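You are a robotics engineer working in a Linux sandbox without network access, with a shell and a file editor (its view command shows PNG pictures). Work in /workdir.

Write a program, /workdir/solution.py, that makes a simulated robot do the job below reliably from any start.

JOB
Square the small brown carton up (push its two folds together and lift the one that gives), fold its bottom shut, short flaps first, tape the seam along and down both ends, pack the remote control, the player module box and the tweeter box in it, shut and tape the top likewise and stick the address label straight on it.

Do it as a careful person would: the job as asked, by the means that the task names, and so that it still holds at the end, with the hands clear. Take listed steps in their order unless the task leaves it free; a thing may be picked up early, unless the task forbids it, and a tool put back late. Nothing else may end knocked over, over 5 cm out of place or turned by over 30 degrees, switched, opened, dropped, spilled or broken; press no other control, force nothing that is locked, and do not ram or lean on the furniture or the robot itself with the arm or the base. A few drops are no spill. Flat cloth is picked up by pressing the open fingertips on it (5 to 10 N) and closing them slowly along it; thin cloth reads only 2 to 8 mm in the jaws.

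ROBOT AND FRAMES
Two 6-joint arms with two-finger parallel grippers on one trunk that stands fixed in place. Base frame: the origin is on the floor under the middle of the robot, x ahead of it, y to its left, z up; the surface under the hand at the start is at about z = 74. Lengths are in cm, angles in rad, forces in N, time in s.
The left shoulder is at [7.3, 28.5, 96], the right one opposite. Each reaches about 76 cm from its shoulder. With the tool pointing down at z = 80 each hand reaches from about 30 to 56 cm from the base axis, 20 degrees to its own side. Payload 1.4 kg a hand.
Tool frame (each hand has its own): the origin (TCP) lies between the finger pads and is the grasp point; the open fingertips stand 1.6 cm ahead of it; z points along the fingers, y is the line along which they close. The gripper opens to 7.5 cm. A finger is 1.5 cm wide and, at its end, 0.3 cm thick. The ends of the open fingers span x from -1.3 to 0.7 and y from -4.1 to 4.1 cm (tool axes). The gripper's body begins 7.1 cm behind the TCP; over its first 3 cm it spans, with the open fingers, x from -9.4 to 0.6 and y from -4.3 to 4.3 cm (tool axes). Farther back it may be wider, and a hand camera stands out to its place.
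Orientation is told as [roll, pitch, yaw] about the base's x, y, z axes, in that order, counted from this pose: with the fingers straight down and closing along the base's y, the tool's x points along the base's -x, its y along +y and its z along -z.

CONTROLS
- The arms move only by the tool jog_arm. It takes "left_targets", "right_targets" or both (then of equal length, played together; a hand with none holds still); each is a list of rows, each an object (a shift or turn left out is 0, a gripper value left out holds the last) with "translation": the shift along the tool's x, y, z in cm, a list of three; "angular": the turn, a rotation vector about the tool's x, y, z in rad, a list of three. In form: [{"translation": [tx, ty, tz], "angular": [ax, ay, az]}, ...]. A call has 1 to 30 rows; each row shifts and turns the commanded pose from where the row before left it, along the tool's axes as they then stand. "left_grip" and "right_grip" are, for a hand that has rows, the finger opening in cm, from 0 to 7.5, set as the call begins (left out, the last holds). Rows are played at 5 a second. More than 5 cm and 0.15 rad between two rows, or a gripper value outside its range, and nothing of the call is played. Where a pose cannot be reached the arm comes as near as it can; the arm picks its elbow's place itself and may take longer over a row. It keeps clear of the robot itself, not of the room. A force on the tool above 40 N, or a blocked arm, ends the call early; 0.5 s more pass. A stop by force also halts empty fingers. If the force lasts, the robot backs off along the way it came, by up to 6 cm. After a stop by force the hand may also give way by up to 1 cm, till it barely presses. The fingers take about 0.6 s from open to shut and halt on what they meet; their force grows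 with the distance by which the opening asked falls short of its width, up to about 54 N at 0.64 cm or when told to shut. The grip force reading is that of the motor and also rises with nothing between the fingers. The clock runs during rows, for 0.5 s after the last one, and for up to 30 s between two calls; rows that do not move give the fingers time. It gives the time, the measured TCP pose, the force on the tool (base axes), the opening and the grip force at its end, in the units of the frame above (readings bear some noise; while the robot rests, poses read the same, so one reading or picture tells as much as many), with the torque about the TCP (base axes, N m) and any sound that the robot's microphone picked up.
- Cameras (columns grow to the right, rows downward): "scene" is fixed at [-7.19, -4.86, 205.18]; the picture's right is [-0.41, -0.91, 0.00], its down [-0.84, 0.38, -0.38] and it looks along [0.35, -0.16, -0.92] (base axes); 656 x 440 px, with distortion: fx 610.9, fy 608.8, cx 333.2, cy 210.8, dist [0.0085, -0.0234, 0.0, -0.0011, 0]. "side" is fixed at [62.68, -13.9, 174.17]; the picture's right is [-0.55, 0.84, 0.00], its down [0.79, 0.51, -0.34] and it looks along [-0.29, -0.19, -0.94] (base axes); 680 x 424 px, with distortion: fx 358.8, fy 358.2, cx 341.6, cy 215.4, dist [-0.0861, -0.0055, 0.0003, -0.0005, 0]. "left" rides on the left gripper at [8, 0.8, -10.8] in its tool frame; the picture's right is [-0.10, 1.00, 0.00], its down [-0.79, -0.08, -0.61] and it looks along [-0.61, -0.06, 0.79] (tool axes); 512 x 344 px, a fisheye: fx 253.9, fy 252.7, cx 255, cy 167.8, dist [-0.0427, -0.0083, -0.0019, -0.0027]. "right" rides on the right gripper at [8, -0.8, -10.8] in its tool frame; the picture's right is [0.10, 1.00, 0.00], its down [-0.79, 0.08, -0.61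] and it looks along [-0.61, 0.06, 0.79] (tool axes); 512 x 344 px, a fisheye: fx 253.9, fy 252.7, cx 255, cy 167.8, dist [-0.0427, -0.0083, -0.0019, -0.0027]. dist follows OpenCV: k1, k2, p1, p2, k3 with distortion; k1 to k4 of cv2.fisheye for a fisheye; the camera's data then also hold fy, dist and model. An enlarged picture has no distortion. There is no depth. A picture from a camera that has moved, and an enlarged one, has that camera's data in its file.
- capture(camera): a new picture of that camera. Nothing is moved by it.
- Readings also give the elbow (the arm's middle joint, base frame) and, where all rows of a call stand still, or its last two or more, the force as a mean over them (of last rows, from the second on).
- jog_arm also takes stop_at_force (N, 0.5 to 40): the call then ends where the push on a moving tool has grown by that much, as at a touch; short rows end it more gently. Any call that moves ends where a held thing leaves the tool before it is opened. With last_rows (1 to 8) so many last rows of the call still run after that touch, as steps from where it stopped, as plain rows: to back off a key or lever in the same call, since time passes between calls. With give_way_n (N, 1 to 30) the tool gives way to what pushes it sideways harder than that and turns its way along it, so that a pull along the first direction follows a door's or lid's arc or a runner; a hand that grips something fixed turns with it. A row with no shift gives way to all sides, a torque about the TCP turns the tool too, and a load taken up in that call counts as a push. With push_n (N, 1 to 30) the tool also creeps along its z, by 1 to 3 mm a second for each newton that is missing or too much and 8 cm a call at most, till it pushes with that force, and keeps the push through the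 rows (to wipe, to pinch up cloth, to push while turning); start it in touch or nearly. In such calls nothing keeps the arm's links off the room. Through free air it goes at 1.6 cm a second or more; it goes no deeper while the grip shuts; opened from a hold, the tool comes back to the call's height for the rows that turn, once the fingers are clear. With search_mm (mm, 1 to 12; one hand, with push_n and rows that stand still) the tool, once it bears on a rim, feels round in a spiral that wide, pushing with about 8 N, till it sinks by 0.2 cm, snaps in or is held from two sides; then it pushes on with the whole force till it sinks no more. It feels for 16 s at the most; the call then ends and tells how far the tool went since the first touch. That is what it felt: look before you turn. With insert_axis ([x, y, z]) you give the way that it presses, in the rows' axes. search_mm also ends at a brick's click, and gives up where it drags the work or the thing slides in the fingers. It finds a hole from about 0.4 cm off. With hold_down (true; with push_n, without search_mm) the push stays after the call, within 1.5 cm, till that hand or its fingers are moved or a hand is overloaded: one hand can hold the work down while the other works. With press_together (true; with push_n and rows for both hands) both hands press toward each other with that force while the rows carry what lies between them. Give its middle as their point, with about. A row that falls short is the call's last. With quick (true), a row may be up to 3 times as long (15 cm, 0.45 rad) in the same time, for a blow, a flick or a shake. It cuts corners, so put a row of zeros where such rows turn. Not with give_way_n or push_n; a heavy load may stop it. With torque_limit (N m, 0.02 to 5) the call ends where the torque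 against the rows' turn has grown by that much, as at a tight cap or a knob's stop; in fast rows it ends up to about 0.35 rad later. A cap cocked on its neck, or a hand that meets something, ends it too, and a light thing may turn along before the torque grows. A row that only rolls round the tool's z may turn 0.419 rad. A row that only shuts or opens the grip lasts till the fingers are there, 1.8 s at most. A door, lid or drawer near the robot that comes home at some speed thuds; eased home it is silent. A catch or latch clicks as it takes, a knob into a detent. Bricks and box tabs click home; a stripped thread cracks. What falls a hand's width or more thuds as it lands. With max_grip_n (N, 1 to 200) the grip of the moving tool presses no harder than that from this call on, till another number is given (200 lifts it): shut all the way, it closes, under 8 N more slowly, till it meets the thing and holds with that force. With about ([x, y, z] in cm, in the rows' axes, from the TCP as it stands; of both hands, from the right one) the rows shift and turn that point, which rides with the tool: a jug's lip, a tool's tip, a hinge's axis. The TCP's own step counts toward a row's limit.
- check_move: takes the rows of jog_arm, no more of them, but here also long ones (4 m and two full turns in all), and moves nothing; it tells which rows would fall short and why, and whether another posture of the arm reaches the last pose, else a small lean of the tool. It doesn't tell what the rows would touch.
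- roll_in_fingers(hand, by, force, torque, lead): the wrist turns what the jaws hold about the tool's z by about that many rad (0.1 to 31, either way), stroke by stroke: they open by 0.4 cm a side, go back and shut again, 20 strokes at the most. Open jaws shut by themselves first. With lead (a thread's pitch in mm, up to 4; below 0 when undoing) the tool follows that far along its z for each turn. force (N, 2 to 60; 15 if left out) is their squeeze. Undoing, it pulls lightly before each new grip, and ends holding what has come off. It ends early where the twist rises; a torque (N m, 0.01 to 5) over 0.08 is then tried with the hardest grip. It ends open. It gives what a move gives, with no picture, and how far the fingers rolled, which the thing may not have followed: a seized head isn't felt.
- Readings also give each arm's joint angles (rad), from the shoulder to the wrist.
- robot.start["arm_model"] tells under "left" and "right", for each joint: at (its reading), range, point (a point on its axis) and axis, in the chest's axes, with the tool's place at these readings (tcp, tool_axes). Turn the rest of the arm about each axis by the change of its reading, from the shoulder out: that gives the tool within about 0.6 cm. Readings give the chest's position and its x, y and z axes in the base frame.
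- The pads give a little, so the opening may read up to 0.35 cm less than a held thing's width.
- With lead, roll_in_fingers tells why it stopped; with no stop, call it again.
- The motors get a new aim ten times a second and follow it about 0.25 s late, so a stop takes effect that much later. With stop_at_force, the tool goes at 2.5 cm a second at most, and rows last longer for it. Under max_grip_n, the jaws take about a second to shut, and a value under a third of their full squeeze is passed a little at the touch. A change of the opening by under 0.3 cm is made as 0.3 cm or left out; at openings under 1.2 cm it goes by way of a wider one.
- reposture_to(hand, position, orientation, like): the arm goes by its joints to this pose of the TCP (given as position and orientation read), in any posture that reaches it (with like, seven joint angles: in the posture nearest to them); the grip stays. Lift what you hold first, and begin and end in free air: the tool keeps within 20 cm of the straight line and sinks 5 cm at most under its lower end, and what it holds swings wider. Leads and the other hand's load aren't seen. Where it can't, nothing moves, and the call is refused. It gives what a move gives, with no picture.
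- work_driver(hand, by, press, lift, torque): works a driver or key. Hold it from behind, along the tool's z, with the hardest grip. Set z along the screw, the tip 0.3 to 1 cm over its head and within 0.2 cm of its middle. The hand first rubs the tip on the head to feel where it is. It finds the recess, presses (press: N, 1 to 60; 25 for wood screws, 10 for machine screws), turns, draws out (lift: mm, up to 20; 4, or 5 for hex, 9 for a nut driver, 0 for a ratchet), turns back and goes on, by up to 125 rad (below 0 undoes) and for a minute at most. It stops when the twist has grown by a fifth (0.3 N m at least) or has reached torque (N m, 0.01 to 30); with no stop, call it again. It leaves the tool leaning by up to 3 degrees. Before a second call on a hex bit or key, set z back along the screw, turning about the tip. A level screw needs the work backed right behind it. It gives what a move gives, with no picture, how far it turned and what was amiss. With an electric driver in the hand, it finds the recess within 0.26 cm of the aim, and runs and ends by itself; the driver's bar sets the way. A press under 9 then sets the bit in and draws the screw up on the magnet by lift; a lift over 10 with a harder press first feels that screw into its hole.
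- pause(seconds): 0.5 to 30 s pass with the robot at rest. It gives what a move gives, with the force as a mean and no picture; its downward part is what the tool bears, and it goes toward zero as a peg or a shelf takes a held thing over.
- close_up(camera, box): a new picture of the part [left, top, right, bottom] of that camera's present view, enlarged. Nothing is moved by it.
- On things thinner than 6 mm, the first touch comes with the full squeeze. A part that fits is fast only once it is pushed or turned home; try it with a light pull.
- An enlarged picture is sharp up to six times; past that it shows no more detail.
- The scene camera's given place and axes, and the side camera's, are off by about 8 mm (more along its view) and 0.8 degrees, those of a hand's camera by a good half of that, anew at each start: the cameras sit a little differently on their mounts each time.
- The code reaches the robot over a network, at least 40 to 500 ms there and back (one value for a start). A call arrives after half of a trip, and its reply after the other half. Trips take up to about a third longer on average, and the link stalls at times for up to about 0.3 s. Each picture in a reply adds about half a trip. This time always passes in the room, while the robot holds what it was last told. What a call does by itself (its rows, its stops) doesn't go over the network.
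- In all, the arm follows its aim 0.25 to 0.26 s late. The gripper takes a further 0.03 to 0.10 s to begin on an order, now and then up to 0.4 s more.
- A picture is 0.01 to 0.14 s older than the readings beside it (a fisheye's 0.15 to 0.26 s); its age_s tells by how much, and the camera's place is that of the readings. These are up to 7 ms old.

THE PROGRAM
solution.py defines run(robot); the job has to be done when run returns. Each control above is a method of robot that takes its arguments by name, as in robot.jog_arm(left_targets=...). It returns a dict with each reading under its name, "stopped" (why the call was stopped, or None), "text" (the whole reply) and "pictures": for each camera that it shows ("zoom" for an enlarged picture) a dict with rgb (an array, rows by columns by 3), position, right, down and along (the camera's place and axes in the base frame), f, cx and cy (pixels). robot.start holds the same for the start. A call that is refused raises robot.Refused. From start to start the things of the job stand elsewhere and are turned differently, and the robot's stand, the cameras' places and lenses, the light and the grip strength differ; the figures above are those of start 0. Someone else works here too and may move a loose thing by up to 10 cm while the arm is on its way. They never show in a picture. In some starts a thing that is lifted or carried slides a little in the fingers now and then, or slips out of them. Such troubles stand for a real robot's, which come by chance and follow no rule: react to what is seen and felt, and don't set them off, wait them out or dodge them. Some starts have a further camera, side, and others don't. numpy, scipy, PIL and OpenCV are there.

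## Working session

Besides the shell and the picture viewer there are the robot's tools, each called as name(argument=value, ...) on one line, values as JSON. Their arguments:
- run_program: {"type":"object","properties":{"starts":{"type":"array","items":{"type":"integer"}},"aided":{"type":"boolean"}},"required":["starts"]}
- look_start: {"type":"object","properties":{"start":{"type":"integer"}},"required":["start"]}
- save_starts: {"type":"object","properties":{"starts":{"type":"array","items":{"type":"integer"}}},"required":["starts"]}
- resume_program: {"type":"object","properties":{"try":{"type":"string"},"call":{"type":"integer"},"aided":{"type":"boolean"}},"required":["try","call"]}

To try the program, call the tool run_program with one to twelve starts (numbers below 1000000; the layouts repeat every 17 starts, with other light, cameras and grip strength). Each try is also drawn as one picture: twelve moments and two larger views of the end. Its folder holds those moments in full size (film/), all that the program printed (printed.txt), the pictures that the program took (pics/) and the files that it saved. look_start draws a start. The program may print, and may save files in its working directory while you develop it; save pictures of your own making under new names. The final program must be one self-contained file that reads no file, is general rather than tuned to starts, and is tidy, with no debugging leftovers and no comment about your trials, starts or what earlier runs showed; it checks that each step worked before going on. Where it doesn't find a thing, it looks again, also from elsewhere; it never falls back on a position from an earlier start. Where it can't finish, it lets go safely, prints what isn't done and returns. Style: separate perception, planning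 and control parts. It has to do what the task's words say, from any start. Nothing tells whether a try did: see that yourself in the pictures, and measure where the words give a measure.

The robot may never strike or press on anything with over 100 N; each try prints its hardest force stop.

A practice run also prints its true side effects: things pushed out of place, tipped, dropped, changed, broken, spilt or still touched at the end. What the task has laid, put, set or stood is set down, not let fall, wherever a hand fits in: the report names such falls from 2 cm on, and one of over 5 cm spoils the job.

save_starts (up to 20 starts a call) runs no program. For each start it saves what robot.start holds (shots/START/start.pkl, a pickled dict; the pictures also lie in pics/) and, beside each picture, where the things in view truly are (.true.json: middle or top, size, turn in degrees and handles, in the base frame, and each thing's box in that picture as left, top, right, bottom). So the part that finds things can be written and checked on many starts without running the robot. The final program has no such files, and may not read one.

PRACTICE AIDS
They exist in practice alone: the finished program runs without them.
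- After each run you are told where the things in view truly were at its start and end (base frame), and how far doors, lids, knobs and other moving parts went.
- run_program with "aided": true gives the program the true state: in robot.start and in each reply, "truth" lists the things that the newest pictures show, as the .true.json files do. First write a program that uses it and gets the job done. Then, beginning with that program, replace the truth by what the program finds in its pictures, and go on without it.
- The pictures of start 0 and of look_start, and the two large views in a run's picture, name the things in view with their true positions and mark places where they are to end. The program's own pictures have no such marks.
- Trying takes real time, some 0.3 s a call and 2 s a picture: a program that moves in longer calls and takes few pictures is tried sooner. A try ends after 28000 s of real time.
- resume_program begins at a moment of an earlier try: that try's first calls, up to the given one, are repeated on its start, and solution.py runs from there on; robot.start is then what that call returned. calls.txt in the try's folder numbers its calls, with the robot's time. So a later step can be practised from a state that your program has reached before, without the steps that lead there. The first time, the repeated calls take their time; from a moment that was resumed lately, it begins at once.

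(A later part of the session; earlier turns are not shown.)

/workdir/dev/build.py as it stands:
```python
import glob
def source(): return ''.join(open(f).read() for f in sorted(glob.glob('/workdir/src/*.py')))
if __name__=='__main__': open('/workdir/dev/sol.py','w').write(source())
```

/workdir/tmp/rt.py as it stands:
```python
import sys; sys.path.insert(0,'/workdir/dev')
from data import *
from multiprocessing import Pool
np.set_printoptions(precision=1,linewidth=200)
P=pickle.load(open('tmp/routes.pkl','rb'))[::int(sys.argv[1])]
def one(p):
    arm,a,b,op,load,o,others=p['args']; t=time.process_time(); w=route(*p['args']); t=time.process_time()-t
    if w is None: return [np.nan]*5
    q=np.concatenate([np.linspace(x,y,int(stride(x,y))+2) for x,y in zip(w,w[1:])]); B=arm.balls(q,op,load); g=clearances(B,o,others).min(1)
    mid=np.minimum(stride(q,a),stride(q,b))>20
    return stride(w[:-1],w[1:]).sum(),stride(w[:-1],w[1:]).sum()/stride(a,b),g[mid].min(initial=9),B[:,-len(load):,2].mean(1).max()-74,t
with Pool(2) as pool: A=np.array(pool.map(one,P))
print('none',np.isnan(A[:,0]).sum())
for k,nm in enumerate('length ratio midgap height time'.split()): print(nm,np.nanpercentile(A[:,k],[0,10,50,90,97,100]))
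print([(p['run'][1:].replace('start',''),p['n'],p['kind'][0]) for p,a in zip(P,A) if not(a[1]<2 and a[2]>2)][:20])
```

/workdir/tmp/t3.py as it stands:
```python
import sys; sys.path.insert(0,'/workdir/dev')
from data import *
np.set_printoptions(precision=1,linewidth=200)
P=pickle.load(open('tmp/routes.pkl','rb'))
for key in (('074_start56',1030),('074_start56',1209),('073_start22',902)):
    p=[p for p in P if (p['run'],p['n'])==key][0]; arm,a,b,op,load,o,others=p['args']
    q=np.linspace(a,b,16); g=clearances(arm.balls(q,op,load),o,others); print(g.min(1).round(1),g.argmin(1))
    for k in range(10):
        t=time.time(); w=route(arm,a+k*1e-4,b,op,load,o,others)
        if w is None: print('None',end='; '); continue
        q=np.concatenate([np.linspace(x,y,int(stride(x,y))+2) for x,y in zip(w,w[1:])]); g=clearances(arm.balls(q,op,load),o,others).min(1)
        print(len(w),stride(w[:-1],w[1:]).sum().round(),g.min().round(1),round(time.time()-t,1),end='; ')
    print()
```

```bash
cd /workdir && cat src/d1_planning.py
```

```text
# =============================================================================
# Planning: hand postures, and clear ways between them
# =============================================================================

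AMPLE = 3.
# The nearer a part of the finger is to its tip, the closer it may come to things.
FINGER_SLACK = np.repeat([9, 3, 1.7, 1.7, .7, .7, .5, .3], 2)
CLOSE_SLACK = np.r_[FINGER_SLACK + 1.7, [2.] * 9]
NO_SLACK = np.zeros(0)
JOINT_LEVERS = np.array([40., 40, 35, 30, 30, 25])


class Trouble(Exception):
    """Something cannot be done, or did not go as planned."""


@dataclass
class Aim:
    """A tool pose, and the force and torque that the tool is to exert there."""
    pose: np.ndarray
    wrench: np.ndarray = field(default_factory=lambda: np.zeros(6))


def pushing(pose, force, point=TIP):
    return Aim(pose, wrench_at(pose, point, force))


def as_aims(way):
    return [aim if isinstance(aim, Aim) else Aim(aim) for aim in way]


class Ways:
    """Alternative ways for a hand to do something, as named stages of stacked aims or bare poses.

    Besides the room, the arm has to avoid some parts of the thing that it works on.
    The swept points are those that this thing passes through. The hand may bear a weight at a point of the tool.
    """

    def __init__(self, opening, liking, avoid=Boxes(), swept=np.zeros((0, 3)), load=None, slack=FINGER_SLACK, borne=(TIP, vec()), **stages):
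        self.opening, self.avoid, self.swept, self.load, self.slack = opening, avoid, swept, load, slack
        self.stages = {name: as_aims(way) for name, way in stages.items()}
        aims = [aim for way in self.stages.values() for aim in way]
        self.poses = np.stack(np.broadcast_arrays(*(aim.pose for aim in aims)), 1)
        self.wrenches = np.stack([np.broadcast_to(aim.wrench, (len(self.poses), 6)) for aim in aims], 1) + wrench_at(self.poses, *borne)
        self.liking = np.broadcast_to(liking, len(self.poses))

    def stage(self, name, number):
        count = len(self.poses)
        return [Aim(np.broadcast_to(aim.pose, (count, 4, 4))[number], np.broadcast_to(aim.wrench, (count, 6))[number])
                for aim in self.stages[name]]


def chosen(ways, numbers):
    """For each stage of the ways with these numbers, each hand's aims."""
    return {name: {hand: ways[hand].stage(name, number) for hand, number in numbers.items()}
            for name in next(iter(ways.values())).stages}


def shunning(ways, poses):
    """The same ways, with less liking for those that come close to these tool poses."""
    for options, pose in product(ways.values(), poses):
        apart, turned = distance(options.poses, pose)
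        options.liking = options.liking - 4 * (apart + 10 * turned < 2).any(1)
    return ways


def displace(stages, hand, motion):
    """Move all aims of a hand by a small motion in the room."""
    for ways in stages.values():
        ways[hand] = [replace(aim, pose=motion @ aim.pose) for aim in ways[hand]]


def leeway(gaps):
    """The room that a gap amounts to where the robot keeps clear of itself by its own reckoning."""
    return 3 * (gaps - .6)


def arm_gaps(some, others, slack):
    """For each of an arm's balls, the room to those of the other arm."""
    gaps = ball_gaps(some, others)
    gaps[..., :len(slack)] += slack
    return np.minimum(gaps, leeway(ball_gaps(some[..., 4:], others[..., 4:])))


def clearances(balls, obstacles, others=None, slack=NO_SLACK, avoid=Boxes()):
    """How far each ball of an arm stays from the table, the robot, the thing that it works on, the obstacles and other balls."""
    centres, reckoned, eased = balls[..., :3], balls[..., :UPPER_ARM.start, 4:], np.pad(slack, (0, balls.shape[-2] - len(slack)))
    gaps = np.minimum((avoid + TRUNK + TABLE).gap(centres) + eased, obstacles.gap(centres) + np.minimum(eased, .7)) - balls[..., 3]
    gaps[..., UPPER_ARM] += [0, 3, 9]
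    if others is not None:
        gaps = np.minimum(gaps, arm_gaps(balls, others, slack))
    loose = np.r_[:HAND_BALLS, UPPER_ARM.stop:balls.shape[-2]]
    for part, room in ((loose, ball_gaps(balls[..., loose, :], balls[..., UPPER_ARM, :]) + 1),
                       (slice(HAND_BALLS), leeway(ball_gaps(reckoned[..., :HAND_BALLS, :], balls[..., UPPER_ARM, 4:]))),
                       (slice(UPPER_ARM.start), leeway(TRUNK.gap(reckoned[..., :3]) - reckoned[..., 3]))):
        gaps[..., part] = np.minimum(gaps[..., part], room)
    return gaps


def rate(arm, ways, obstacles, others):
    """The ways within reach, best first: their numbers, their least room and the arm's balls."""
    joints, room = arm.solve(ways.poses)
    room = room.min(1, initial=AMPLE)
    numbers = np.argsort(-worth(room) - ways.liking)[:np.clip(np.sum(room > -.5), 10, 300)]
    lead = (1 + FLEX) * deflection(arm.hand, joints[numbers], ways.wrenches[numbers])
    balls = arm.balls(joints[numbers], ways.opening, ways.load, lead)
    room = np.minimum(room[numbers], clearances(balls, obstacles, others, ways.slack, ways.avoid).min((1, 2)))
    order = np.argsort(-worth(room) - ways.liking[numbers])[:16]
    return numbers[order], room[order], balls[order]


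def worth(room):
    """Room is worth the more the scarcer it is."""
    return room + 4 * np.minimum(room, .7)


def choose(calibration, ways, obstacles, others=None):
    """The number of the best way for each hand, and the least room that these leave."""
    rated = {hand: rate(calibration.arm(hand), options, obstacles, others) for hand, options in ways.items()}
    swept = min((obstacles + TRUNK).gap(options.swept).min(initial=AMPLE) for options in ways.values())
    if len(rated) == 1:
        (hand, (numbers, room, _)), = rated.items()
        return {hand: numbers[0]}, min(room[0], swept)
    (left, left_room, left_balls), (right, right_room, right_balls) = rated[LEFT], rated[RIGHT]
    gaps = arm_gaps(left_balls[:, None], right_balls[None], np.minimum(FINGER_SLACK, 1.5))
    room = np.minimum(np.minimum(left_room[:, None], right_room), gaps.min((2, 3)) - .5)
    i, j = peak(worth(room) + (ways[LEFT].liking[left] + np.minimum(left_room, 1))[:, None] + ways[RIGHT].liking[right] + np.minimum(right_room, 1))
    return {LEFT: left[i], RIGHT: right[j]}, min(room[i, j], swept)


def stride(first, last):
    """About how far an arm's parts move between two sets of joint angles."""
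    return norm((last - first) * JOINT_LEVERS)


def bent(arm, ways, chance, count=40):
    """Ways like these, each with a bend made by chance. The wrist stays ahead of the shoulder, or the arm would swing round."""
    ways, corners = chance.choice(ways, count), np.arange(ways.shape[1] - 2)
    humps = np.exp(-((corners - chance.uniform(-.5, len(corners) - .5, (count, 1))) / chance.uniform(.7, 3, (count, 1))) ** 2)
    bends = np.geomspace(.04, .7, count)[:, None] * (chance.normal(size=(count, 6)) - [0, .4, 0, 0, 0, 0])
    ways[:, 1:-1] = np.clip(ways[:, 1:-1] + humps[..., None] * bends[:, None], COMMAND_LOW + .03, COMMAND_HIGH - .03)
    leant_back = ways[:, 1:-1] - [0, .1, 0, 0, 0, 0]
    return ways[stride(arm.solve(arm.pose(leant_back))[0], leant_back).max(1) < 2]


def route(arm, first, last, opening, load, obstacles, others):
    """The corners of a clear way from one set of joint angles to another, or None.

    A blocked way is bent over and over, and the clearest, shortest and lowest of the outcomes are kept.
    """
    def judged(ways, steps):
        joints = np.linspace(ways[:, :-1], ways[:, 1:], steps, endpoint=False, axis=2)
        balls = arm.balls(joints, opening, load)
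        wanted = np.minimum((end_gaps + .1 * stride(ends, joints[..., None, :])[..., None] - .5).min(-2), AMPLE)
        lacks = (np.maximum(wanted - clearances(balls, obstacles, others), 0) / np.maximum(wanted, 1)).max(-1)
        length = (stride(ways[:, :-1], ways[:, 1:]) * (1 + 15 * lacks.mean(2))).sum(1)
        return length + 60 * lacks.max((1, 2)) + 1.5 * balls[..., 0, 2].max((1, 2)), lacks.max((1, 2))

    ends, steps = np.array([first, last]), int(stride(first, last) / 18) + 3
    end_gaps = clearances(arm.balls(ends, opening, load), obstacles, others)
    ways, chance = np.linspace(first, last, 6)[None], np.random.default_rng(int(1e6 * stride(first, last)))
    if judged(ways, 2 * steps)[1] < .15:
        return ends
    for tolerated in (.25, .35, .45, .6, .8):
        for _ in range(9):
            ways = np.concatenate([ways, bent(arm, ways, chance)])
            ways = ways[np.argsort(judged(ways, steps)[0])[:4]]
        if judged(ways[:1], 3 * steps)[1] < tolerated:
            return ways[0]
        steps += 1
    return None


def viewing(target, ranges, slopes, bearings, rolls):
    """Tool poses that hold the hand's camera on a target, from all these places."""
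    far, slope, bearing, roll = grid(ranges, slopes, bearings, rolls)
    return (at(target) @ posture(bearing, QUARTER - slope) @ shift(z=-far) @ turn(Z, roll)
            @ turn(Y, -np.arcsin(GAZE[0])) @ at(-Calibration.LENS))


def in_step(routes):
    """The routes with corners added, so that all take equally many steps."""
    lengths = {hand: np.r_[0, np.cumsum(stride(way[:-1], way[1:]) + 1e-6)] for hand, way in routes.items()}
    shares = np.unique(np.concatenate([length / length[-1] for length in lengths.values()]))
    return {hand: np.transpose([np.interp(shares * lengths[hand][-1], lengths[hand], angles) for angles in way.T])
            for hand, way in routes.items()}
```

```bash
cd /workdir && sed -i '/from scipy.sparse.csgraph import dijkstra/d' src/a_geometry.py && sed -i '15a COMMAND_LOW, COMMAND_HIGH = JOINT_LOW + [.03, .03, .27, .03, .03, .03], JOINT_HIGH - .03' src/b_models.py && sed -n 1,30p src/b_models.py && python3 dev/build.py && time python3 tmp/rt.py 1 | tail -8; time python3 tmp/t3.py | tail
```

```text
# =============================================================================
# Model of the robot
# =============================================================================

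LEFT, RIGHT = HANDS = 'left', 'right'
SIDE = {LEFT: -1, RIGHT: 1}
OTHER = {LEFT: RIGHT, RIGHT: LEFT}
SHOULDER = {LEFT: vec(6, 30, 96), RIGHT: vec(6, -30, 96)}
TABLE_Z = 74.

# The joints: swing, shoulder, elbow, wrist pitch, wrist yaw, roll.
JOINT_LOW = np.array([-2.583, -1.536, .035, -1.536, -1.536, -2.059])
JOINT_HIGH = np.array([2.583, 2.059, 3.054, 1.536, 1.536, 2.059])
COMMAND_LOW, COMMAND_HIGH = JOINT_LOW + [.03, .03, .27, .03, .03, .03], JOINT_HIGH - .03
# The elbow is kept from stretching fully.
LEAST_ELBOW = .44
CM_PER_RAD = 12.
JOINT_AXES = np.array([Z, Y, Y, Y, X, Z])
JOINT_STIFFNESS = np.array([8000., 8000, 8000, 1000, 1000, 1000])
# The links bend too, unseen by the motors, by this share of what the joints give.
FLEX = .18
HAND_WEIGHT, HAND_BALANCE = 6.5, vec(-3, 0, -9)
LINKS = at([[0, 0, 0], [2, 0, 0], [0, 0, 26.4], [-6, 0, 24.5], [0, 0, 7.4], [0, 0, 3.55], [4.4, 0, 13.08]])

WIDE_OPEN = 7.5
TIP = vec(-.3, 0, 1.6)
TIP_HALF = vec(.8, .3, 0)

none 0
length [  3.3  83.9 107.7 136.3 142.6 167.2]
ratio [1.  1.  1.  1.2 1.4 1.7]
midgap [2.6 3.1 3.5 4.5 5.6 9. ]
height [ 8.9 16.8 32.8 41.2 49.4 60. ]
time [0.  0.3 0.9 2.6 2.9 3.4]
[]
[ 4.8  1.8 -1.2 -2.2 -3.  -2.2 -2.4 -0.8  0.6  0.5 -0.  -0.3 -0.1  0.4  1.3  2.7] [50 50 48 48 48 46 45 45  0 45 45 45 45 45 45 45]
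6 123.0 2.7 0.9; 6 128.0 2.7 0.9; 6 146.0 2.7 0.8; 6 130.0 2.7 0.8; 6 115.0 2.7 0.8; 6 124.0 2.7 0.8; 6 130.0 2.7 0.8; 6 132.0 2.7 0.8; 6 131.0 2.7 0.9; 6 131.0 2.6 0.8; 
[ 4.  -0.5 -2.9 -2.5 -2.  -1.8 -0.5 -0.6 -1.  -0.3 -0.7 -0.8 -0.5  0.1  1.2  2.7] [48 48 48 47 46 45  0  0 57 57 45 45 45 45 45 45]
6 140.0 2.7 0.8; 6 158.0 2.7 0.9; 6 136.0 2.7 0.8; 6 130.0 2.7 0.8; 6 139.0 2.7 0.9; 6 149.0 2.7 0.9; 6 144.0 2.7 0.8; 6 136.0 2.7 0.8; 6 130.0 2.5 0.9; 6 151.0 2.7 0.8; 
[ 5.8  2.1 -1.1 -3.  -3.2 -2.6 -2.5 -2.  -1.4 -0.2  0.  -0.1  0.   0.4  1.3  2.7] [16 50 50 56 56 56 48 45 45 54 51 51 45 45 45 45]
6 136.0 2.7 0.8; 6 137.0 2.7 0.9; 6 130.0 2.7 0.9; 6 134.0 2.7 0.9; 6 133.0 2.7 0.8; 6 129.0 2.7 0.8; 6 149.0 2.7 0.8; 6 143.0 2.7 0.9; 6 143.0 2.7 0.9; 6 149.0 2.7 0.9; 
real	2m42.682s
user	4m56.105s
sys	0m19.172s

real	0m25.863s
user	0m23.723s
sys	0m2.279s
```

```bash
cd /workdir && cat src/d3_places.py src/g3_carton.py
```

```text
# =============================================================================
# Planning: where on the table to work
# =============================================================================

ENOUGH = 2.2
# Where the carton is laid down when it is turned over, from the work spot: as a rule, and where room is scarce.
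BEDS = shift(y=3), turn(Z, -.5), turn(Z, -.5) @ shift(-4)
# The strokes that turn the carton end for end: the angle reached, and the walls that are pinched.
HALF_TURN = (.87, 0), (2.27, -1), (np.pi, -2)


def best_place(calibration, candidates, likings, plans, obstacles, enough=ENOUGH, most=500):
    """The candidate with the best sum of its liking and of the least room that the plans for it leave.

    Where a plan is a list, the best of these ways counts.
    """
    best = -np.inf, None, None
    for number in np.argsort(-likings)[:most]:
        room, untried = enough, plans(candidates[number])
        while worth(room) + likings[number] > best[0] + .15 and (plan := next(untried, None)):
            room = min(room, max(choose(calibration, ways, obstacles)[1] for ways in (plan if isinstance(plan, list) else [plan])))
        if worth(room) + likings[number] > best[0] + .15:
            best = worth(room) + likings[number], candidates[number], room
    if best[1] is None or best[2] < -1.5:
        raise Trouble('there is no place with enough room')
    return best[1]


def work_zone(spot):
    """The part of the table that the carton and the hands need at the work spot."""
    return standing(spot @ shift(y=1), vec(33, 29, 20))


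def squaring_zone(carton, goal):
    zone = standing(goal, vec(44, 10, 20))
    for foot in blend(carton.foot, goal, [.33, .67, 1]):
        zone += standing(foot, vec(35, 24.5, 20))
    return zone


def footprint(calibration, ways, numbers):
    """The part of the table that is under the low parts of the hands on these ways, or under what they move."""
    points = []
    for hand, number in numbers.items():
        arm = calibration.arm(hand)
        balls = arm.balls(arm.solve(ways[hand].poses[number])[0], ways[hand].opening)
        points += [balls[balls[..., 2] - balls[..., 3] < TABLE_Z + 6][:, :2], ways[hand].swept[:, :2]]
    cells = 4 * np.unique(np.rint(np.concatenate(points) / 4), axis=0)
    return Boxes(shift(*cells.T, TABLE_Z + 3), [[7, 7, 8]] * len(cells))


def reaches_into(world, name, zone, depth=0.):
    return zone.gap(bulk(name, world.places[name]).rim_points()).min() < .1 - depth


def in_the_way(world, zone, moved=()):
    """The goods that reach into a zone. Those that have been moved out of it may graze it."""
    return [name for name in world.goods() if reaches_into(world, name, zone, name in moved)]


def work_spot(calibration, world):
    """Where both hands can turn, shut and tape the carton, and where they can lay it down."""
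    def plans(choice):
        spot, bed = choice
        upended = Carton(*planar(spot), upright=True, flaps=SHUT + OPEN)
        for name in BERTHS:
            yield [stowing(replace(upended, flaps=OPEN + SHUT), hand, name) for hand in HANDS]
        yield tipping(upended, bed)
        yield [raising(upended.rolled().placed(bed), spot, hand) for hand in HANDS]
        for shut in (replace(upended, flaps=SHUT + SHUT), upended):
            yield taping(shut)
            yield creasing(shut.folded({NEAR: 0}))
            yield tucking(shut.folded(dict(enumerate(OPEN))))
            yield creasing_far(shut.folded({NEAR: CREASED, FAR: 0}))
            yield closing_far(shut.folded({NEAR: .55, FAR: .8}))
            yield sliding(shut, spot @ turn(Z, .8), 0)
            yield holding(shut.folded({NEAR: 0, FAR: 0}))
            yield pressing(shut.folded({NEAR: .5}))
        yield truing(replace(upended, flaps=OPEN + OPEN), spot)

    x, y, yaw = grid(span(28, 44, 2), span(-24, 0, 2), np.radians(span(-105, -80, 5)))
    spots, obstacles = on_table(x, y, yaw), world.obstacles('carton', *GOODS)
    rims = apply(spots[:, None], ring(12.5, 13, vec()) + Z)
    inset = world.inset(rims).min(1)
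    fits = (inset > 0) & (obstacles.gap(rims).min(1) > 1)
    likings = .2 * np.minimum(inset, 5) - .04 * abs(x - 39) - .02 * abs(y + 12) - 2 * abs(yaw + 1.62)
    likings = likings[fits] - [.3 * len(in_the_way(world, work_zone(spot))) for spot in spots[fits]]
    return best_place(calibration, [(spot, spot @ bed) for bed in BEDS for spot in spots[fits]],
                      np.concatenate([likings - 2.5 * (bed is not BEDS[0]) for bed in BEDS]), plans, obstacles)


def squaring_spot(calibration, world, spot):
    """Where the flat carton is to lie so that both its folds are in reach; if possible, to be raised from there."""
    carton = world.carton

    def plans(choice):
        near, goal = choice
        tube = replace(carton, shear=QUARTER).placed(goal @ shift(-WIDTH / 2))
        yield squeezing(carton.placed(goal))
        yield [raising(tube, spot, hand) for hand in HANDS] if near else sliding(tube, tube.foot @ shift(5), 0)
        yield bending(replace(carton, shear=.6).placed(goal @ shift(-1.2)))

    along, across, yaw = grid(span(-14, 14, 2), span(-6, 8, 1), np.radians(span(-40, 15, 5)))
    goals, obstacles = spot @ turn(Z, yaw) @ shift(along, across), world.obstacles('carton', *GOODS)
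    rims = np.array([passing(carton.boxes().rim_points(), carton.foot, blend(carton.foot, goal, [1, .67, .33])) for goal in goals])
    fits = (world.inset(rims).min(1) > -3) & (obstacles.gap(rims).min(1) > 1)
    likings = -.04 * np.hypot(along - 7, across) - 1.2 * abs(yaw)
    likings = likings[fits] - [.3 * len(in_the_way(world, squaring_zone(carton, goal) + work_zone(spot))) for goal in goals[fits]]
    return best_place(calibration, list(product((True, False), goals[fits])), np.r_[likings, likings - 3], plans, obstacles, most=1500)[1]


def raising_spot(calibration, world, spot):
    """From where a hand can raise the lying carton; if possible, from where it is."""
    carton, obstacles = world.carton, world.obstacles('carton', *GOODS)

    def plans(goal):
        yield [raising(carton.placed(goal), spot, hand) for hand in HANDS]
        if goal is not goals[0]:
            yield sliding(carton.placed(goal), goal, 0)

    along, across, yaw = grid(span(-8, 8, 2), span(-3, 7, 2), np.radians(span(-60, 10, 10)))
    goals = [carton.foot, *spot @ turn(Z, yaw) @ shift(along, across)]
    likings = np.r_[1.5, -.04 * np.hypot(along, across - 3) - 1.2 * abs(yaw)]
    return best_place(calibration, goals, likings, plans, obstacles, 1.8)


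def siding(calibration, world, name, zone, taker):
    """A hand that can move a thing out of a zone, and a place for it; with a taker, one for that hand to grasp it at."""
    place, obstacles = world.places[name], world.obstacles(name)
    rooms = {hand: choose(calibration, carrying(hand, name, place, place), obstacles)[1] for hand in HANDS}
    hands = [hand for hand in HANDS if rooms[hand] >= min(max(rooms.values()), 1)]

    def plans(choice):
        if taker:
            yield grasping(choice[1], taker, name)
        yield carrying(choice[0], name, place, choice[1])

    def handy(hand):
        return calibration.arm(hand).solve(goals[:, None] @ packing_grip(name, symmetries(name)))[1].max(1) > (.5 if taker else 1.5)

    step = 2 if taker else 3
    goals = on_table(*grid(span(-9, 69, step), span(-78, 42, step), span(0, 2.6, .52)))
    rims = passing(bulk(name, place).rim_points(), footing(name, place), [goals])
    room = np.minimum(np.minimum((obstacles + TRUNK).gap(rims), world.inset(rims) + .5), zone.gap(rims) + 1.5).min(1)
    fits = (room > 2) & (handy(taker) if taker else True)
    goals, middles = goals[fits], origin(goals[fits])
    likings = (.5 * np.minimum(room[fits], 6) + .2 * np.minimum((TRUNK + bulk(GUN, world.places[GUN])).gap(middles), 15)
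               - .01 * distance(place, goals)[0])
    likings = np.concatenate([likings + handy(hand) - .1 * abs(norm((middles - SHOULDER[hand])[:, :2]) - 40) for hand in hands])
    return best_place(calibration, list(product(hands, goals)), likings, plans, obstacles, min(max(rooms.values()), ENOUGH))


def packing_spot(calibration, world, name):
    """Where the carton lets a hand get at one of the goods, and can take it; if possible, where it is."""
    carton, place, obstacles = world.carton, world.places[name], world.obstacles('carton', *GOODS)

    def plans(goal):
        yield [carrying(hand, name, place, place, carton.placed(goal).boxes()) for hand in HANDS]
        yield [stowing(carton.placed(goal), hand, name) for hand in HANDS]
        if goal is not goals[0]:
            yield sliding(carton, goal, 0)

    others = carton.foot @ shift(*grid(span(-12, 12, 3), span(-12, 9, 3)))
    rims = passing(carton.boxes().rim_points(), carton.foot, [others])
    others = others[(world.inset(rims).min(1) > 0) & (bulk(name, place).gap(rims).min(1) > 2)]
    goals = [carton.foot, *others]
    return best_place(calibration, goals, np.r_[0, -.8 - .04 * distance(carton.foot, others)[0]], plans, obstacles, 1.6)


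def gun_stand(calibration, world, zone, place):
    """Where the gun can be slid to from a place, so that the hand can take it the way that taping needs."""
    def plans(goal):
        yield taking_gun(goal)
        yield shifting_gun(place, goal)

    x, y, yaw = grid(span(-12, 16, 4), span(-16, 12, 4), span(-2, 2, .25))
    goals = shift(x, y) @ place @ at(HUB) @ turn(Z, yaw) @ at(-HUB)
    rims, obstacles = passing(bulk(GUN, place).rim_points(), place, [goals]), world.obstacles(GUN)
    fits = np.minimum((obstacles + TRUNK).gap(rims), world.inset(rims)).min(1) > 1
    likings = -.04 * np.hypot(x, y) - .4 * abs(yaw) - .5 * (np.hypot(x, y) + abs(yaw) > 0) - 5 * (zone.gap(rims).min(1) < 1)
    return best_place(calibration, goals[fits], likings[fits], plans, obstacles)


def righting_place(calibration, world):
    """Where the fallen gun can be tipped over; else where it can be dragged for that, or at least into more room."""
    place, obstacles = world.places[GUN], world.obstacles(GUN)

    def plans(choice):
        kind, goal = choice
        if kind == 1:
            yield righting(goal, righted(goal, footing(GUN, goal)))
        yield righting(place, goal)

    x, y, yaw = grid(span(-15, 15, 5), span(-15, 15, 5), span(-2.4, 2.4, .4))
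    feet = shift(x, y) @ footing(GUN, place) @ turn(Z, yaw)
    goals, kinds = np.concatenate([righted(place, feet), *[feet @ inverse(footing(GUN, place)) @ place] * 2]), np.repeat(range(3), len(feet))
    rims = passing(bulk(GUN, place).rim_points(), place, [goals])
    room = np.minimum((obstacles + TRUNK).gap(rims), world.inset(rims) - 1).min(1)
    likings = (.4 * np.minimum(room, 8) - np.tile(.04 * np.hypot(x, y) + .3 * abs(yaw), 3) - 4 * kinds
               - .2 * (kinds == 2) * abs(norm((origin(goals) - SHOULDER[RIGHT])[:, :2]) - 40))
    return best_place(calibration, list(zip(kinds[room > .5], goals[room > .5])), likings[room > .5], plans, obstacles, 1, 1500)[1]


def label_hold(calibration, world):
    """Where the carton is to stand, which hand is to take the label and how, and the half of the lid for it."""
    carton = world.carton

    def plans(choice):
        spot, grip, half = choice
        yield peeling(world.places['label'], *grip, carton.placed(spot).boxes())
        yield labelling(carton.placed(spot), *grip, half)

    spots = [carton.foot] + [spot for spot in carton.foot @ shift([0, -9, 9, -9, 9], [-7, 0, 0, -6, -6])
                             if world.inset(origin(spot)) > 12
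                             and choose(calibration, sliding(carton, spot, 0), world.obstacles('carton'))[1] > 1]
    choices = list(product(spots, product(HANDS, (-QUARTER, QUARTER), span(-.6, .6, .2)), (-1, 1)))
    likings = np.array([-3 * abs(skew) - 2 * (spot is not spots[0]) for spot, (_, _, skew), _ in choices])
    return best_place(calibration, choices, likings, plans, world.obstacles('label', 'carton'))


# =============================================================================
# The job: squaring the carton up and turning it
# =============================================================================

FLAP_GRIP, CREASE_GRIP = 20, 30


def drag(work, stages):
    """Friction holds the hands back, so they go on by as much as they fall short."""
    work.play(stages, press=.25, drag=.4)
    for hand in stages['drag']:
        displace(stages, hand, at(work.arms.miss(hand) * [-.8, -.8, 0]))
    work.arms.move({hand: aims[-1:] for hand, aims in stages['drag'].items()}, .4)
    work.play(stages, leave=.6)


def make_room(work):
    """Choose where to work, move aside the goods that lie there, and slide the flat carton into reach."""
    world = work.world
    work.spot, work.bed = work_spot(work.calibration, world)
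    goal = squaring_spot(work.calibration, world, work.spot)
    zone, moved = squaring_zone(world.carton, goal) + work_zone(work.spot), []
    room = work.room(squeezing(world.carton.placed(goal)), 'carton', *GOODS)
    for attempt in range(10):
        crowding = in_the_way(world, zone, moved)
        apart, turned = distance(world.carton.foot, goal)
        if crowding:
            moved.append(min(crowding, key=lambda name: norm(origin(world.places[name]) - SHOULDER[LEFT])))
            set_aside(work, moved[-1], zone)
            continue
        if apart < 2.5 and turned < .12 and (attempt > 6 or work.room(squeezing(world.carton), 'carton', *GOODS) > min(room - .6, .3)):
            return
        halfway = at(origin(blend(world.carton.foot, goal, .6))) @ attitude(world.carton.foot)
        stages = work.approach('carton', lambda carton: dragging(carton, goal), lambda carton: dragging(carton, halfway, [RIGHT]))
        work.review()
        if not in_the_way(world, zone, moved):
            drag(work, stages)
            world.carton = world.carton.placed(goal if LEFT in stages['drag'] else halfway)
            work.look('carton')
    raise Trouble('the flat carton does not come to its place')


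def square_up(work):
    world = work.world

    def sheared(shear):
        return replace(world.carton, shear=shear).placed(lower_wall(world.carton) @ shift(WIDTH / 2 * np.cos(shear)))

    for attempt in range(10):
        if abs(world.carton.shear - QUARTER) < .06:
            return
        if world.carton.shear < .3:
            if work.room(squeezing(world.carton), 'carton', *GOODS) < -1:
                make_room(work)
            stages = work.approach('carton', partial(squeezing, higher=(0, .12, -.12)[attempt % 3]))
            work.foresee(sheared(.5), sheared(FLAT))
            work.play(stages, lower=.25, pinch=.15, squeeze=.5)
            if attempt:
                work.play(stages, strain=.5)
            work.play(stages, lift=.25, leave=.4)
        else:
            stages = work.approach('carton', bending)
            work.foresee(sheared(1.5), sheared(1), world.carton)
            work.play(stages, lower=.5, push=.35, clear=.8, bend=.35)
            time.sleep(3)
            work.play(stages, leave=.35)
        work.judge()
    raise Trouble('the carton does not stay square')


def pinch_flaps(work, force, *hands):
    if not .15 < work.arms.shut(force, *hands) < 1:
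        raise Trouble('the jaws miss a flap')


def raise_up(work):
    """Turn the lying carton by a quarter onto the work spot."""
    bring(work, raising_spot(work.calibration, work.world, work.spot))
    stages = work.approach('carton', *(partial(raising, goal=work.spot, hand=hand) for hand in HANDS))
    hand, = stages['reach']
    work.foresee(work.world.carton.rolled().placed(work.spot), work.world.carton)
    work.play(stages, reach=.5)
    pinch_flaps(work, FLAP_GRIP, hand)
    work.play(stages, swing=.6)
    work.arms.grip({hand: 1.6})
    work.play(stages, settle=.3)
    work.arms.grip({hand: 4.5})
    work.play(stages, leave=.6)
    work.judge()


def lay_down(work):
    """Turn the upright carton by a quarter."""
    stages = work.approach('carton', partial(tipping, goal=work.bed))
    work.foresee(work.world.carton.rolled().placed(work.bed), work.world.carton)
    work.play(stages, pinch=.3, swing=.5, lower=.3, leave=.4)
    work.judge()


def stand_up(work):
    """Turn the carton by quarters, its near side going up, until it stands with an open mouth on top."""
    world = work.world
    for _ in range(6):
        if not world.carton.upright:
            raise_up(work)
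        elif world.carton.flaps[NEAR] > NEARLY_SHUT:
            lay_down(work)
        else:
            return
    raise Trouble('the carton does not stand up')


def true_up(work):
    """Make the upright tube square again, since handling lets it spring back."""
    world = work.world
    for _ in range(3):
        if work.room(truing(world.carton, work.spot), 'carton') < 0:
            centre(work)
        stages = work.approach('carton', partial(truing, goal=work.spot))
        work.foresee(replace(world.carton, shear=QUARTER).placed(work.spot), world.carton)
        work.play(stages, lower=.6)
        pinch_flaps(work, FLAP_GRIP, *HANDS)
        work.play(stages, twist=.3)
        work.arms.grip(dict.fromkeys(HANDS, 3))
        work.play(stages, leave=.7)
        work.judge()
        if abs(world.carton.shear - QUARTER) < .07:
            return
    raise Trouble('the carton does not stand square')


def spread(work, flaps):
    """Straighten two opposite flaps, if one leans into the mouth."""
    world = work.world
    for _ in range(3):
        if max(world.carton.flaps[flap] for flap in flaps) > .15:
            stages = work.approach('carton', partial(spreading, flaps=flaps), partial(spreading, flaps=flaps[::-1]))
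            work.foresee(world.carton.folded(dict.fromkeys(flaps, 0)), world.carton)
            work.play(stages, lower=.4)
            work.arms.push(stages['bend'], 2.5)
            work.play(stages, leave=.5)
            world.carton = read_flaps(world, work.judge())


def slide(work, goal, *plans, enough=1.):
    stages, carton = work.approach('carton', *plans, enough=enough), work.world.carton
    work.foresee(*map(carton.placed, blend(carton.foot, goal, [1, .67, .33, 0])))
    work.play(stages, pinch=.4, slide=.45, leave=.6)
    work.judge()


def bring(work, goal):
    """Slide the carton to a place, in as many strokes as it takes."""
    for _ in range(4):
        carton = work.world.carton
        apart, turned = distance(carton.foot, goal)
        if apart < 2.5 and turned < .12:
            return
        way, room = swerving(carton, goal, work.world.obstacles('carton', *GOODS))
        slide(work, goal, *(partial(sliding, goal=way[end], quarters=quarters, via=way[1:end:2]) for end in (11, 7, 5, 3)
                            for quarters in ((0, 1, -1) if carton.upright and turned > .5 else (0,))), enough=min(room - 1, 1))


def centre(work):
    bring(work, work.spot)


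def turn_about(work):
    """Turn the shut carton end for end, in strokes."""
    world = work.world
    for _ in range(7):
        turned = wrap(world.carton.yaw - heading(work.spot) - QUARTER) + QUARTER
        strokes = [stroke for stroke in HALF_TURN if stroke[0] > turned + .3]
        if not strokes:
            world.carton = replace(world.carton, yaw=wrap(world.carton.yaw + np.pi))
            return
        goal = work.spot @ turn(Z, strokes[0][0])
        slide(work, goal, partial(sliding, goal=goal, quarters=strokes[0][1]))
    raise Trouble('the carton does not turn')
```

```bash
cd /workdir && sed -n 1,215p src/d2_plans.py; cat tmp/tip.py
```

```text
# =============================================================================
# Planning: what the hands do to the carton
# =============================================================================

def raised(pose, height):
    return shift(z=height) @ pose


def passing(points, first, poses):
    """Where points of a thing come to lie as it is moved from its first pose through others."""
    return np.concatenate([apply((pose @ inverse(first))[..., None, :, :], points) for pose in poses], -2)


def dragging(carton, goal, hands=HANDS):
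    """A fingertip of each hand presses on the flat carton and slides it. One alone cannot turn it."""
    feet = blend(carton.foot, goal, [0, .33, .67, 1])
    along, across, tilt, lean = grid([0, 5, 9, 13], [-8, 0, 8], span(0, .75, .25), [0, .35])
    liking = -abs(along - 10 * (len(hands) - 1)) / 6 - abs(across) / 14 - tilt - lean
    ways = {}
    for hand in hands:
        postures = posture(bearing(hand, origin(goal)), tilt, SIDE[hand] * lean)
        poses = [touch(apply(foot, vec(SIDE[hand] * along, across, 1)), Z, postures) for foot in feet]
        ways[hand] = Ways(0, liking, ready=[raised(poses[0], 6)], press=[poses[0]],
                          drag=[pushing(pose, -6 * Z) for pose in poses], leave=[poses[-1], raised(poses[-1], 5)])
    return ways


def lower_wall(carton):
    """The middle of the long wall that a lying carton rests on."""
    return carton.foot @ shift(-WIDTH / 2 * np.cos(carton.shear))


def squeezing(carton, higher=0.):
    """The fingertips push the two folds together, and the right one lifts its fold as it gives.

    A push opens the tube only between its two layers. So each hand leans outward and
    stands on the table with one finger, which puts the other one's edge at that height.
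    """
    frame, lean, yaw = lower_wall(carton), .62, span(-1, 1, .2)
    ways = {}
    for hand, side in SIDE.items():
        def fold(angle):
            return vec(side * LENGTH / 2, 0, CARD) + (side > 0) * WIDTH * vec(np.cos(angle), 0, np.sin(angle))

        def aim(angle, force=0., down=0., off=vec()):
            pose = frame @ tip_at(fold(angle) + off * [side, 1, 1], posture(QUARTER + yaw, 0, side * lean), edge)
            return pushing(pose, rotate(frame, -side * force * vec(np.cos(.41 * angle), 0, np.sin(.41 * angle)) - down * Z), edge)

        opening = max((fold(FLAT)[2] + higher) / np.sin(lean) - 2 * TIP_HALF[1], 0)
        edge, rest = TIP + side * (opening / 2 + TIP_HALF[1]) * Y, 2. * (side < 0)
        ways[hand] = Ways(opening, -2 * yaw ** 2, ready=[aim(FLAT, off=vec(2, 0, 4))],
                          lower=[aim(FLAT, off=1.6 * X), aim(FLAT, down=4, off=1.6 * X)],
                          pinch=[aim(FLAT, 3, 4), aim(FLAT, 10, 4), aim(.17, 10, rest)],
                          squeeze=[aim(.17, 17, rest)], strain=[aim(.17, 25, rest)],
                          lift=[aim(*step, rest) for step in ((.22, 17), (.34, 15), (.52, 12), (.78, 8), (1.05, 5), (1.35, 4))],
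                          leave=[aim(1.2), aim(.55), aim(.5, off=vec(2, 0, 2))])
    return ways


def bending(carton):
    """The right jaws straddle the upper right corner and bend the tube past square, by as much as it springs back.

    The left fingers keep it from sliding until the pressure from above does.
    """
    frame = lower_wall(carton)
    tilt, lean = grid(span(-.3, .6, .1), [-.1, 0, .1])
    opening = 4.5

    def corner(angle, force=vec(), off=vec()):
        point = vec(10 + 11.8 * np.cos(angle) + .5 * np.sin(angle), 0, .3 + 11.8 * np.sin(angle) - .3 * np.cos(angle))
        postures = posture(QUARTER, tilt, lean + np.arcsin(2.2 * np.sin(max(angle, QUARTER)) / opening))
        return pushing(frame @ tip_at(point + off, postures, TIP - opening / 2 * Y), rotate(frame, force))

    def stop(off=vec(), force=vec()):
        return pushing(frame @ tip_at(vec(-10.4, 0, .4) + off, posture(QUARTER, tilt, lean - .6)), rotate(frame, force))

    start, liking = carton.shear, -abs(tilt - .1) - 8 * abs(lean)
    held, away = stop(force=vec(2, 0, -1)), stop(vec(-8, 0, 13))
    return {LEFT: Ways(0, liking, ready=[stop(vec(-2, 0, 3))], lower=[stop(vec(-1.2))], push=[held] * 4,
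                       clear=[stop(vec(-2.5, 0, 1.5)), away], bend=[away] * 2, leave=[away] * 3),
            RIGHT: Ways(opening, liking, ready=[corner(start, off=vec(3.5, 0, 4))], lower=[corner(start, off=vec(2.5, 0, .5))],
                        push=[corner(angle, -2 * X, .7 * Z) for angle in np.linspace(start + .1, 1.71, 4)],
                        clear=[corner(1.75, vec(-2, 0, -6))] * 2, bend=[corner(angle, vec(-1, 0, -5)) for angle in (2.05, 2.42)],
                        leave=[corner(2.05), corner(1.55), corner(1.5, off=vec(2, 0, 4))])}


def clasp(side, reach, tilt, lean, swivel):
    """Tool poses, in a frame across the carton, with the fingertips on the wall at this side."""
    return touch(side * reach * X, side * X, posture(QUARTER, tilt, side * lean) @ turn(Z, swivel))


def turning_over(carton, goal, shares, clearance):
    """Poses of the carton's middle as its near side goes up, with its lowest edge just above the table."""
    poses = blend(carton.foot, goal, shares) @ turn(X, -QUARTER * np.array(shares))
    rims = passing(carton.boxes().rim_points(), carton.middle, [poses])
    return raised(poses, TABLE_Z + np.array(clearance) - rims[..., 2].min(1))


def flap_grip(carton, flap, along, slant):
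    """Tool poses with the jaws round a flap's edge, slanted along it to the right or away from the robot."""
    return carton.hinges()[flap] @ turn(Z, np.pi * (flap >= FAR)) @ shift(along, 0, FLAP - 1.4) @ posture(0, slant)


def raising(carton, goal, hand):
    """A hand lifts the lying carton by its upper near flap and stands it on its far edge.

    From there it tips upright with the flap loose between the jaws.
    """
    short, side = np.array([.3, .15, 0]), SIDE[hand]
    on_edge, *tipped = goal @ shift(y=-WIDTH / 2) @ turn(X, short - QUARTER) @ shift(0, -carton.rolled().height, WIDTH / 2)
    middles = [*turning_over(carton, goal @ shift(y=-5), [.1, .35, .55], [4.5, 4.5, 3.5]), raised(on_edge, 2.2), on_edge]
    along, slant, slope = grid(span(0, 6, 1), span(.45, 1.05, .15), [.1, .2, .3])

    def grip(middle, pitch=0.):
        pose = inverse(carton.middle) @ flap_grip(carton, FAR, side * along, -side * slant) @ turn(Z, np.pi * (side > 0))
        return middle @ at(origin(pose)) @ turn(X, pitch) @ attitude(pose)

    first, settled = grip(carton.middle, -slope), [grip(*tip) for tip in zip(tipped, short[0] - short[1:])]
    ready = at(rotate(carton.foot, vec(0, -4.5, .7))) @ first
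    body = place_balls(grip(carton.middle), np.vstack([GRIPPER_BALLS + [0, 0, 0, 1] * (GRIPPER_BALLS[:, :1] > 0), FINGER_BALLS[4:]]))
    crowded = np.maximum(.8 + body[..., 3] - carton.boxes().without(4 + FAR).gap(body[..., :3]), 0).max(1)
    return {hand: Ways(5.5, -.1 * along - 5 * slope - slant - 8 * crowded,
                       swept=passing(carton.boxes().rim_points(), carton.middle, middles), ready=[ready], reach=[first],
                       swing=[grip(middle) for middle in middles], settle=settled, leave=[raised(settled[-1] @ shift(z=-3), 5)])}


def truing(carton, goal):
    """With the near and the right flap in their jaws, the hands slide the upright tube to its place and twist it past square."""
    states = [replace(carton, shear=shear).placed(goal) for shear in (QUARTER + .2, QUARTER + .03)]
    along, slant = grid([-4, -2], span(0, 1.05, .15))
    ways = {}
    for hand, flap in ((LEFT, NEAR), (RIGHT, RIGHT_END)):
        first, twisted, last = (flap_grip(state, flap, along, slant) for state in (carton, *states))
        ways[hand] = Ways(3.5, -slant, ready=[raised(first, 5.5)], lower=[first], twist=[twisted, last], leave=[raised(last, 5.5)])
    return ways


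def tipping(carton, goal):
    """The upright carton is lifted between two fingertips, by its near side so that it swings over, and laid down."""
    pivot = shift(0, -4, -1)
    middles = turning_over(carton, goal, [0, .45, .75, 1, 1], [0, .5, 1.5, 5, 0])
    swept = passing(carton.boxes().rim_points(), carton.middle, middles[1:])
    first, *swing, last = at(origin(middles @ pivot)) @ turn(Z, heading(middles))
    tilt, amount, lean, swivel = grid(span(.45, 1.2, .15), [1.05, 1.25, 1.45], [.55, .75, .95], [-.4, 0, .4])
    ways = {}
    for hand, side in SIDE.items():
        def hold(frame, swung, force=6., up=.45, off=0.):
            pose = frame @ clasp(side, LENGTH / 2 + CARD + off, tilt - swung * amount, lean, swivel)
            return pushing(pose, rotate(frame, vec(-side * force, 0, up)))

        ways[hand] = Ways(0, 2 * amount - lean, swept=swept,
                          ready=[hold(first, 0, 0, 0, 2.5)], pinch=[hold(first, 0, 0, 0), hold(first, 0)],
                          swing=[hold(frame, swung) for frame, swung in zip(swing, (.45, .75, 1))],
                          lower=[hold(raised(last, 2), 1), hold(last, 1, up=-1.5)],
                          leave=[hold(last, 1, 0, 0), hold(last, 1, 0, 0, 2.5)])
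    return ways


def swerving(carton, goal, obstacles):
    """Poses of the carton's foot on its way to a goal, and their least room. The way bends where it would pass close to something."""
    obstacles, rim, chance = obstacles + TRUNK, apply(inverse(carton.foot), carton.boxes().rim_points(.08)), np.random.default_rng(0)
    first, last = vec(*planar(carton.foot)), vec(*planar(goal))
    last[2] = first[2] + wrap(last[2] - first[2])
    bend = middle = (first + last) / 2
    for scatter, count in ((0, 1), (1, 300), (.5, 200), (.25, 200), (.1, 100)):
        bends = bend + scatter * (chance.normal(size=(count, 3)) * [2, 2, .3] + chance.uniform(-.45, .45, (count, 1)) * (last - first))
        ways = on_table(*np.concatenate([np.linspace(first, bends, 7)[1:], np.linspace(bends, last, 7)[1:]]).T)
        gaps = np.minimum(obstacles.gap(apply(ways[:, :, None], rim)).min(2), 2)
        best = np.argmin(((2 - gaps) ** 4).mean(1) ** .25 + .01 * norm((bends - middle) * [1, 1, 15]))
        bend = bends[best]
        if gaps[best].min() > min(1.5, gaps[best, 0] - .1, gaps[best, -1] - .1):
            break
    return ways[best], gaps[best].min()


def sliding(carton, goal, quarters, via=None):
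    """Between two fingertips, on the walls so many quarter turns from its ends, the carton is slid and turned."""
    feet = blend(carton.foot, goal, span(0, 1, 1 / 6)) if via is None else np.array([carton.foot, *via, goal])
    reach = (WIDTH if quarters % 2 else LENGTH) / 2 + CARD
    frames = feet @ shift(z=carton.height + 1) @ turn(Z, quarters * QUARTER)
    swept = passing(carton.boxes().rim_points(.12), carton.foot, feet[1:])
    tilt, lean, swivel = grid(span(-.8, .8, .27), [.25, .5], span(-1.6, 1.6, .4))
    ways = {}
    for hand, side in SIDE.items():
        on, off = clasp(side, reach, tilt, lean, swivel), clasp(side, reach + 2.2, tilt, lean, swivel)
        fingers = place_balls(frames[0] @ on, np.vstack([FINGER_BALLS[3:], GRIPPER_BALLS]))
        crowded = np.maximum(.8 + fingers[..., 3] - carton.boxes().gap(fingers[..., :3]), 0).max(1)
        ways[hand] = Ways(0, 2 * lean - abs(tilt) - .4 * abs(swivel) - 5 * crowded, swept=swept,
                          ready=[frames[0] @ off], pinch=[frames[0] @ on],
                          slide=[pushing(frame @ on, rotate(frame, -4.5 * side * X)) for frame in frames],
                          leave=[frames[-1] @ on, frames[-1] @ off])
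    return ways


def on_flap(carton, flap, angle, postures, place, force=0., point=TIP):
    """A fingertip on a flap at this angle. Its place is along the hinge, off the flap's face, and up the flap."""
    face = carton.hinges()[flap] @ turn(X, -angle)
    normal = rotate(face, -Y)
    pose = touch(apply(face, place * [1, -1, 1]) + CARD / 2 * normal, normal, attitude(carton.foot) @ postures, point)
    return pushing(pose, -force * normal, point)


def spreading(carton, flaps):
    """From inside, a fingertip of each hand bends one of two opposite flaps outward, so far that it springs back upright."""
    yaw, tilt, lean = grid(span(-.8, .8, .4), span(-.3, .6, .15), [0, .3, .6])
    ways = {}
    for (hand, side), flap in zip(SIDE.items(), flaps):
        postures = attitude(carton.foot) @ posture(QUARTER, tilt, side * lean) @ turn(Z, yaw + side * QUARTER * (flap % 2 == 0))

        def aim(angle, force=0., off=0.):
            face = carton.hinges()[flap] @ turn(X, -angle)
            inward = unit(rotate(face, Y) * [1, 1, 0])
            return pushing(touch(apply(face, vec(0, CARD / 2, FLAP)) + off * inward - 1.8 * Z, inward, postures), -force * inward)
import sys; sys.path.insert(0,'/workdir/dev')
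from data import *
from harness import tube
np.set_printoptions(precision=1,linewidth=200)
for f in sorted(glob.glob('runs/07[234]*/state_pack1.pkl')):
    run=f.split('/')[1]; T=dict(stream(f'runs/{run}/truth.pkl')); out=[]; first=None
    for n,step,cmd,aims,r,*_ in stream(f'runs/{run}/hist.pkl'):
        nm=getattr(aims['left'],'name','')
        if step=='up2' and nm==getattr(aims['right'],'name','') and nm in('pinch','swing','lower','leave'):
            if first is None: first=aims
            try: P=tube(T[n]); roll=np.degrees(np.arctan2(-P[2,1],P[2,2]))
            except Exception: roll=np.nan
            out.append(f"{nm[:2]} {roll:.0f}"+(f" a{norm(rotation_vector(inverse(first['left'].pose)@aims['left'].pose)):.2f}/{norm(rotation_vector(inverse(first['right'].pose)@aims['right'].pose)):.2f}" if nm=='swing' else ''))
            if nm=='leave': break
    print(run[1:].replace('start',''),*out,end='; ')
```

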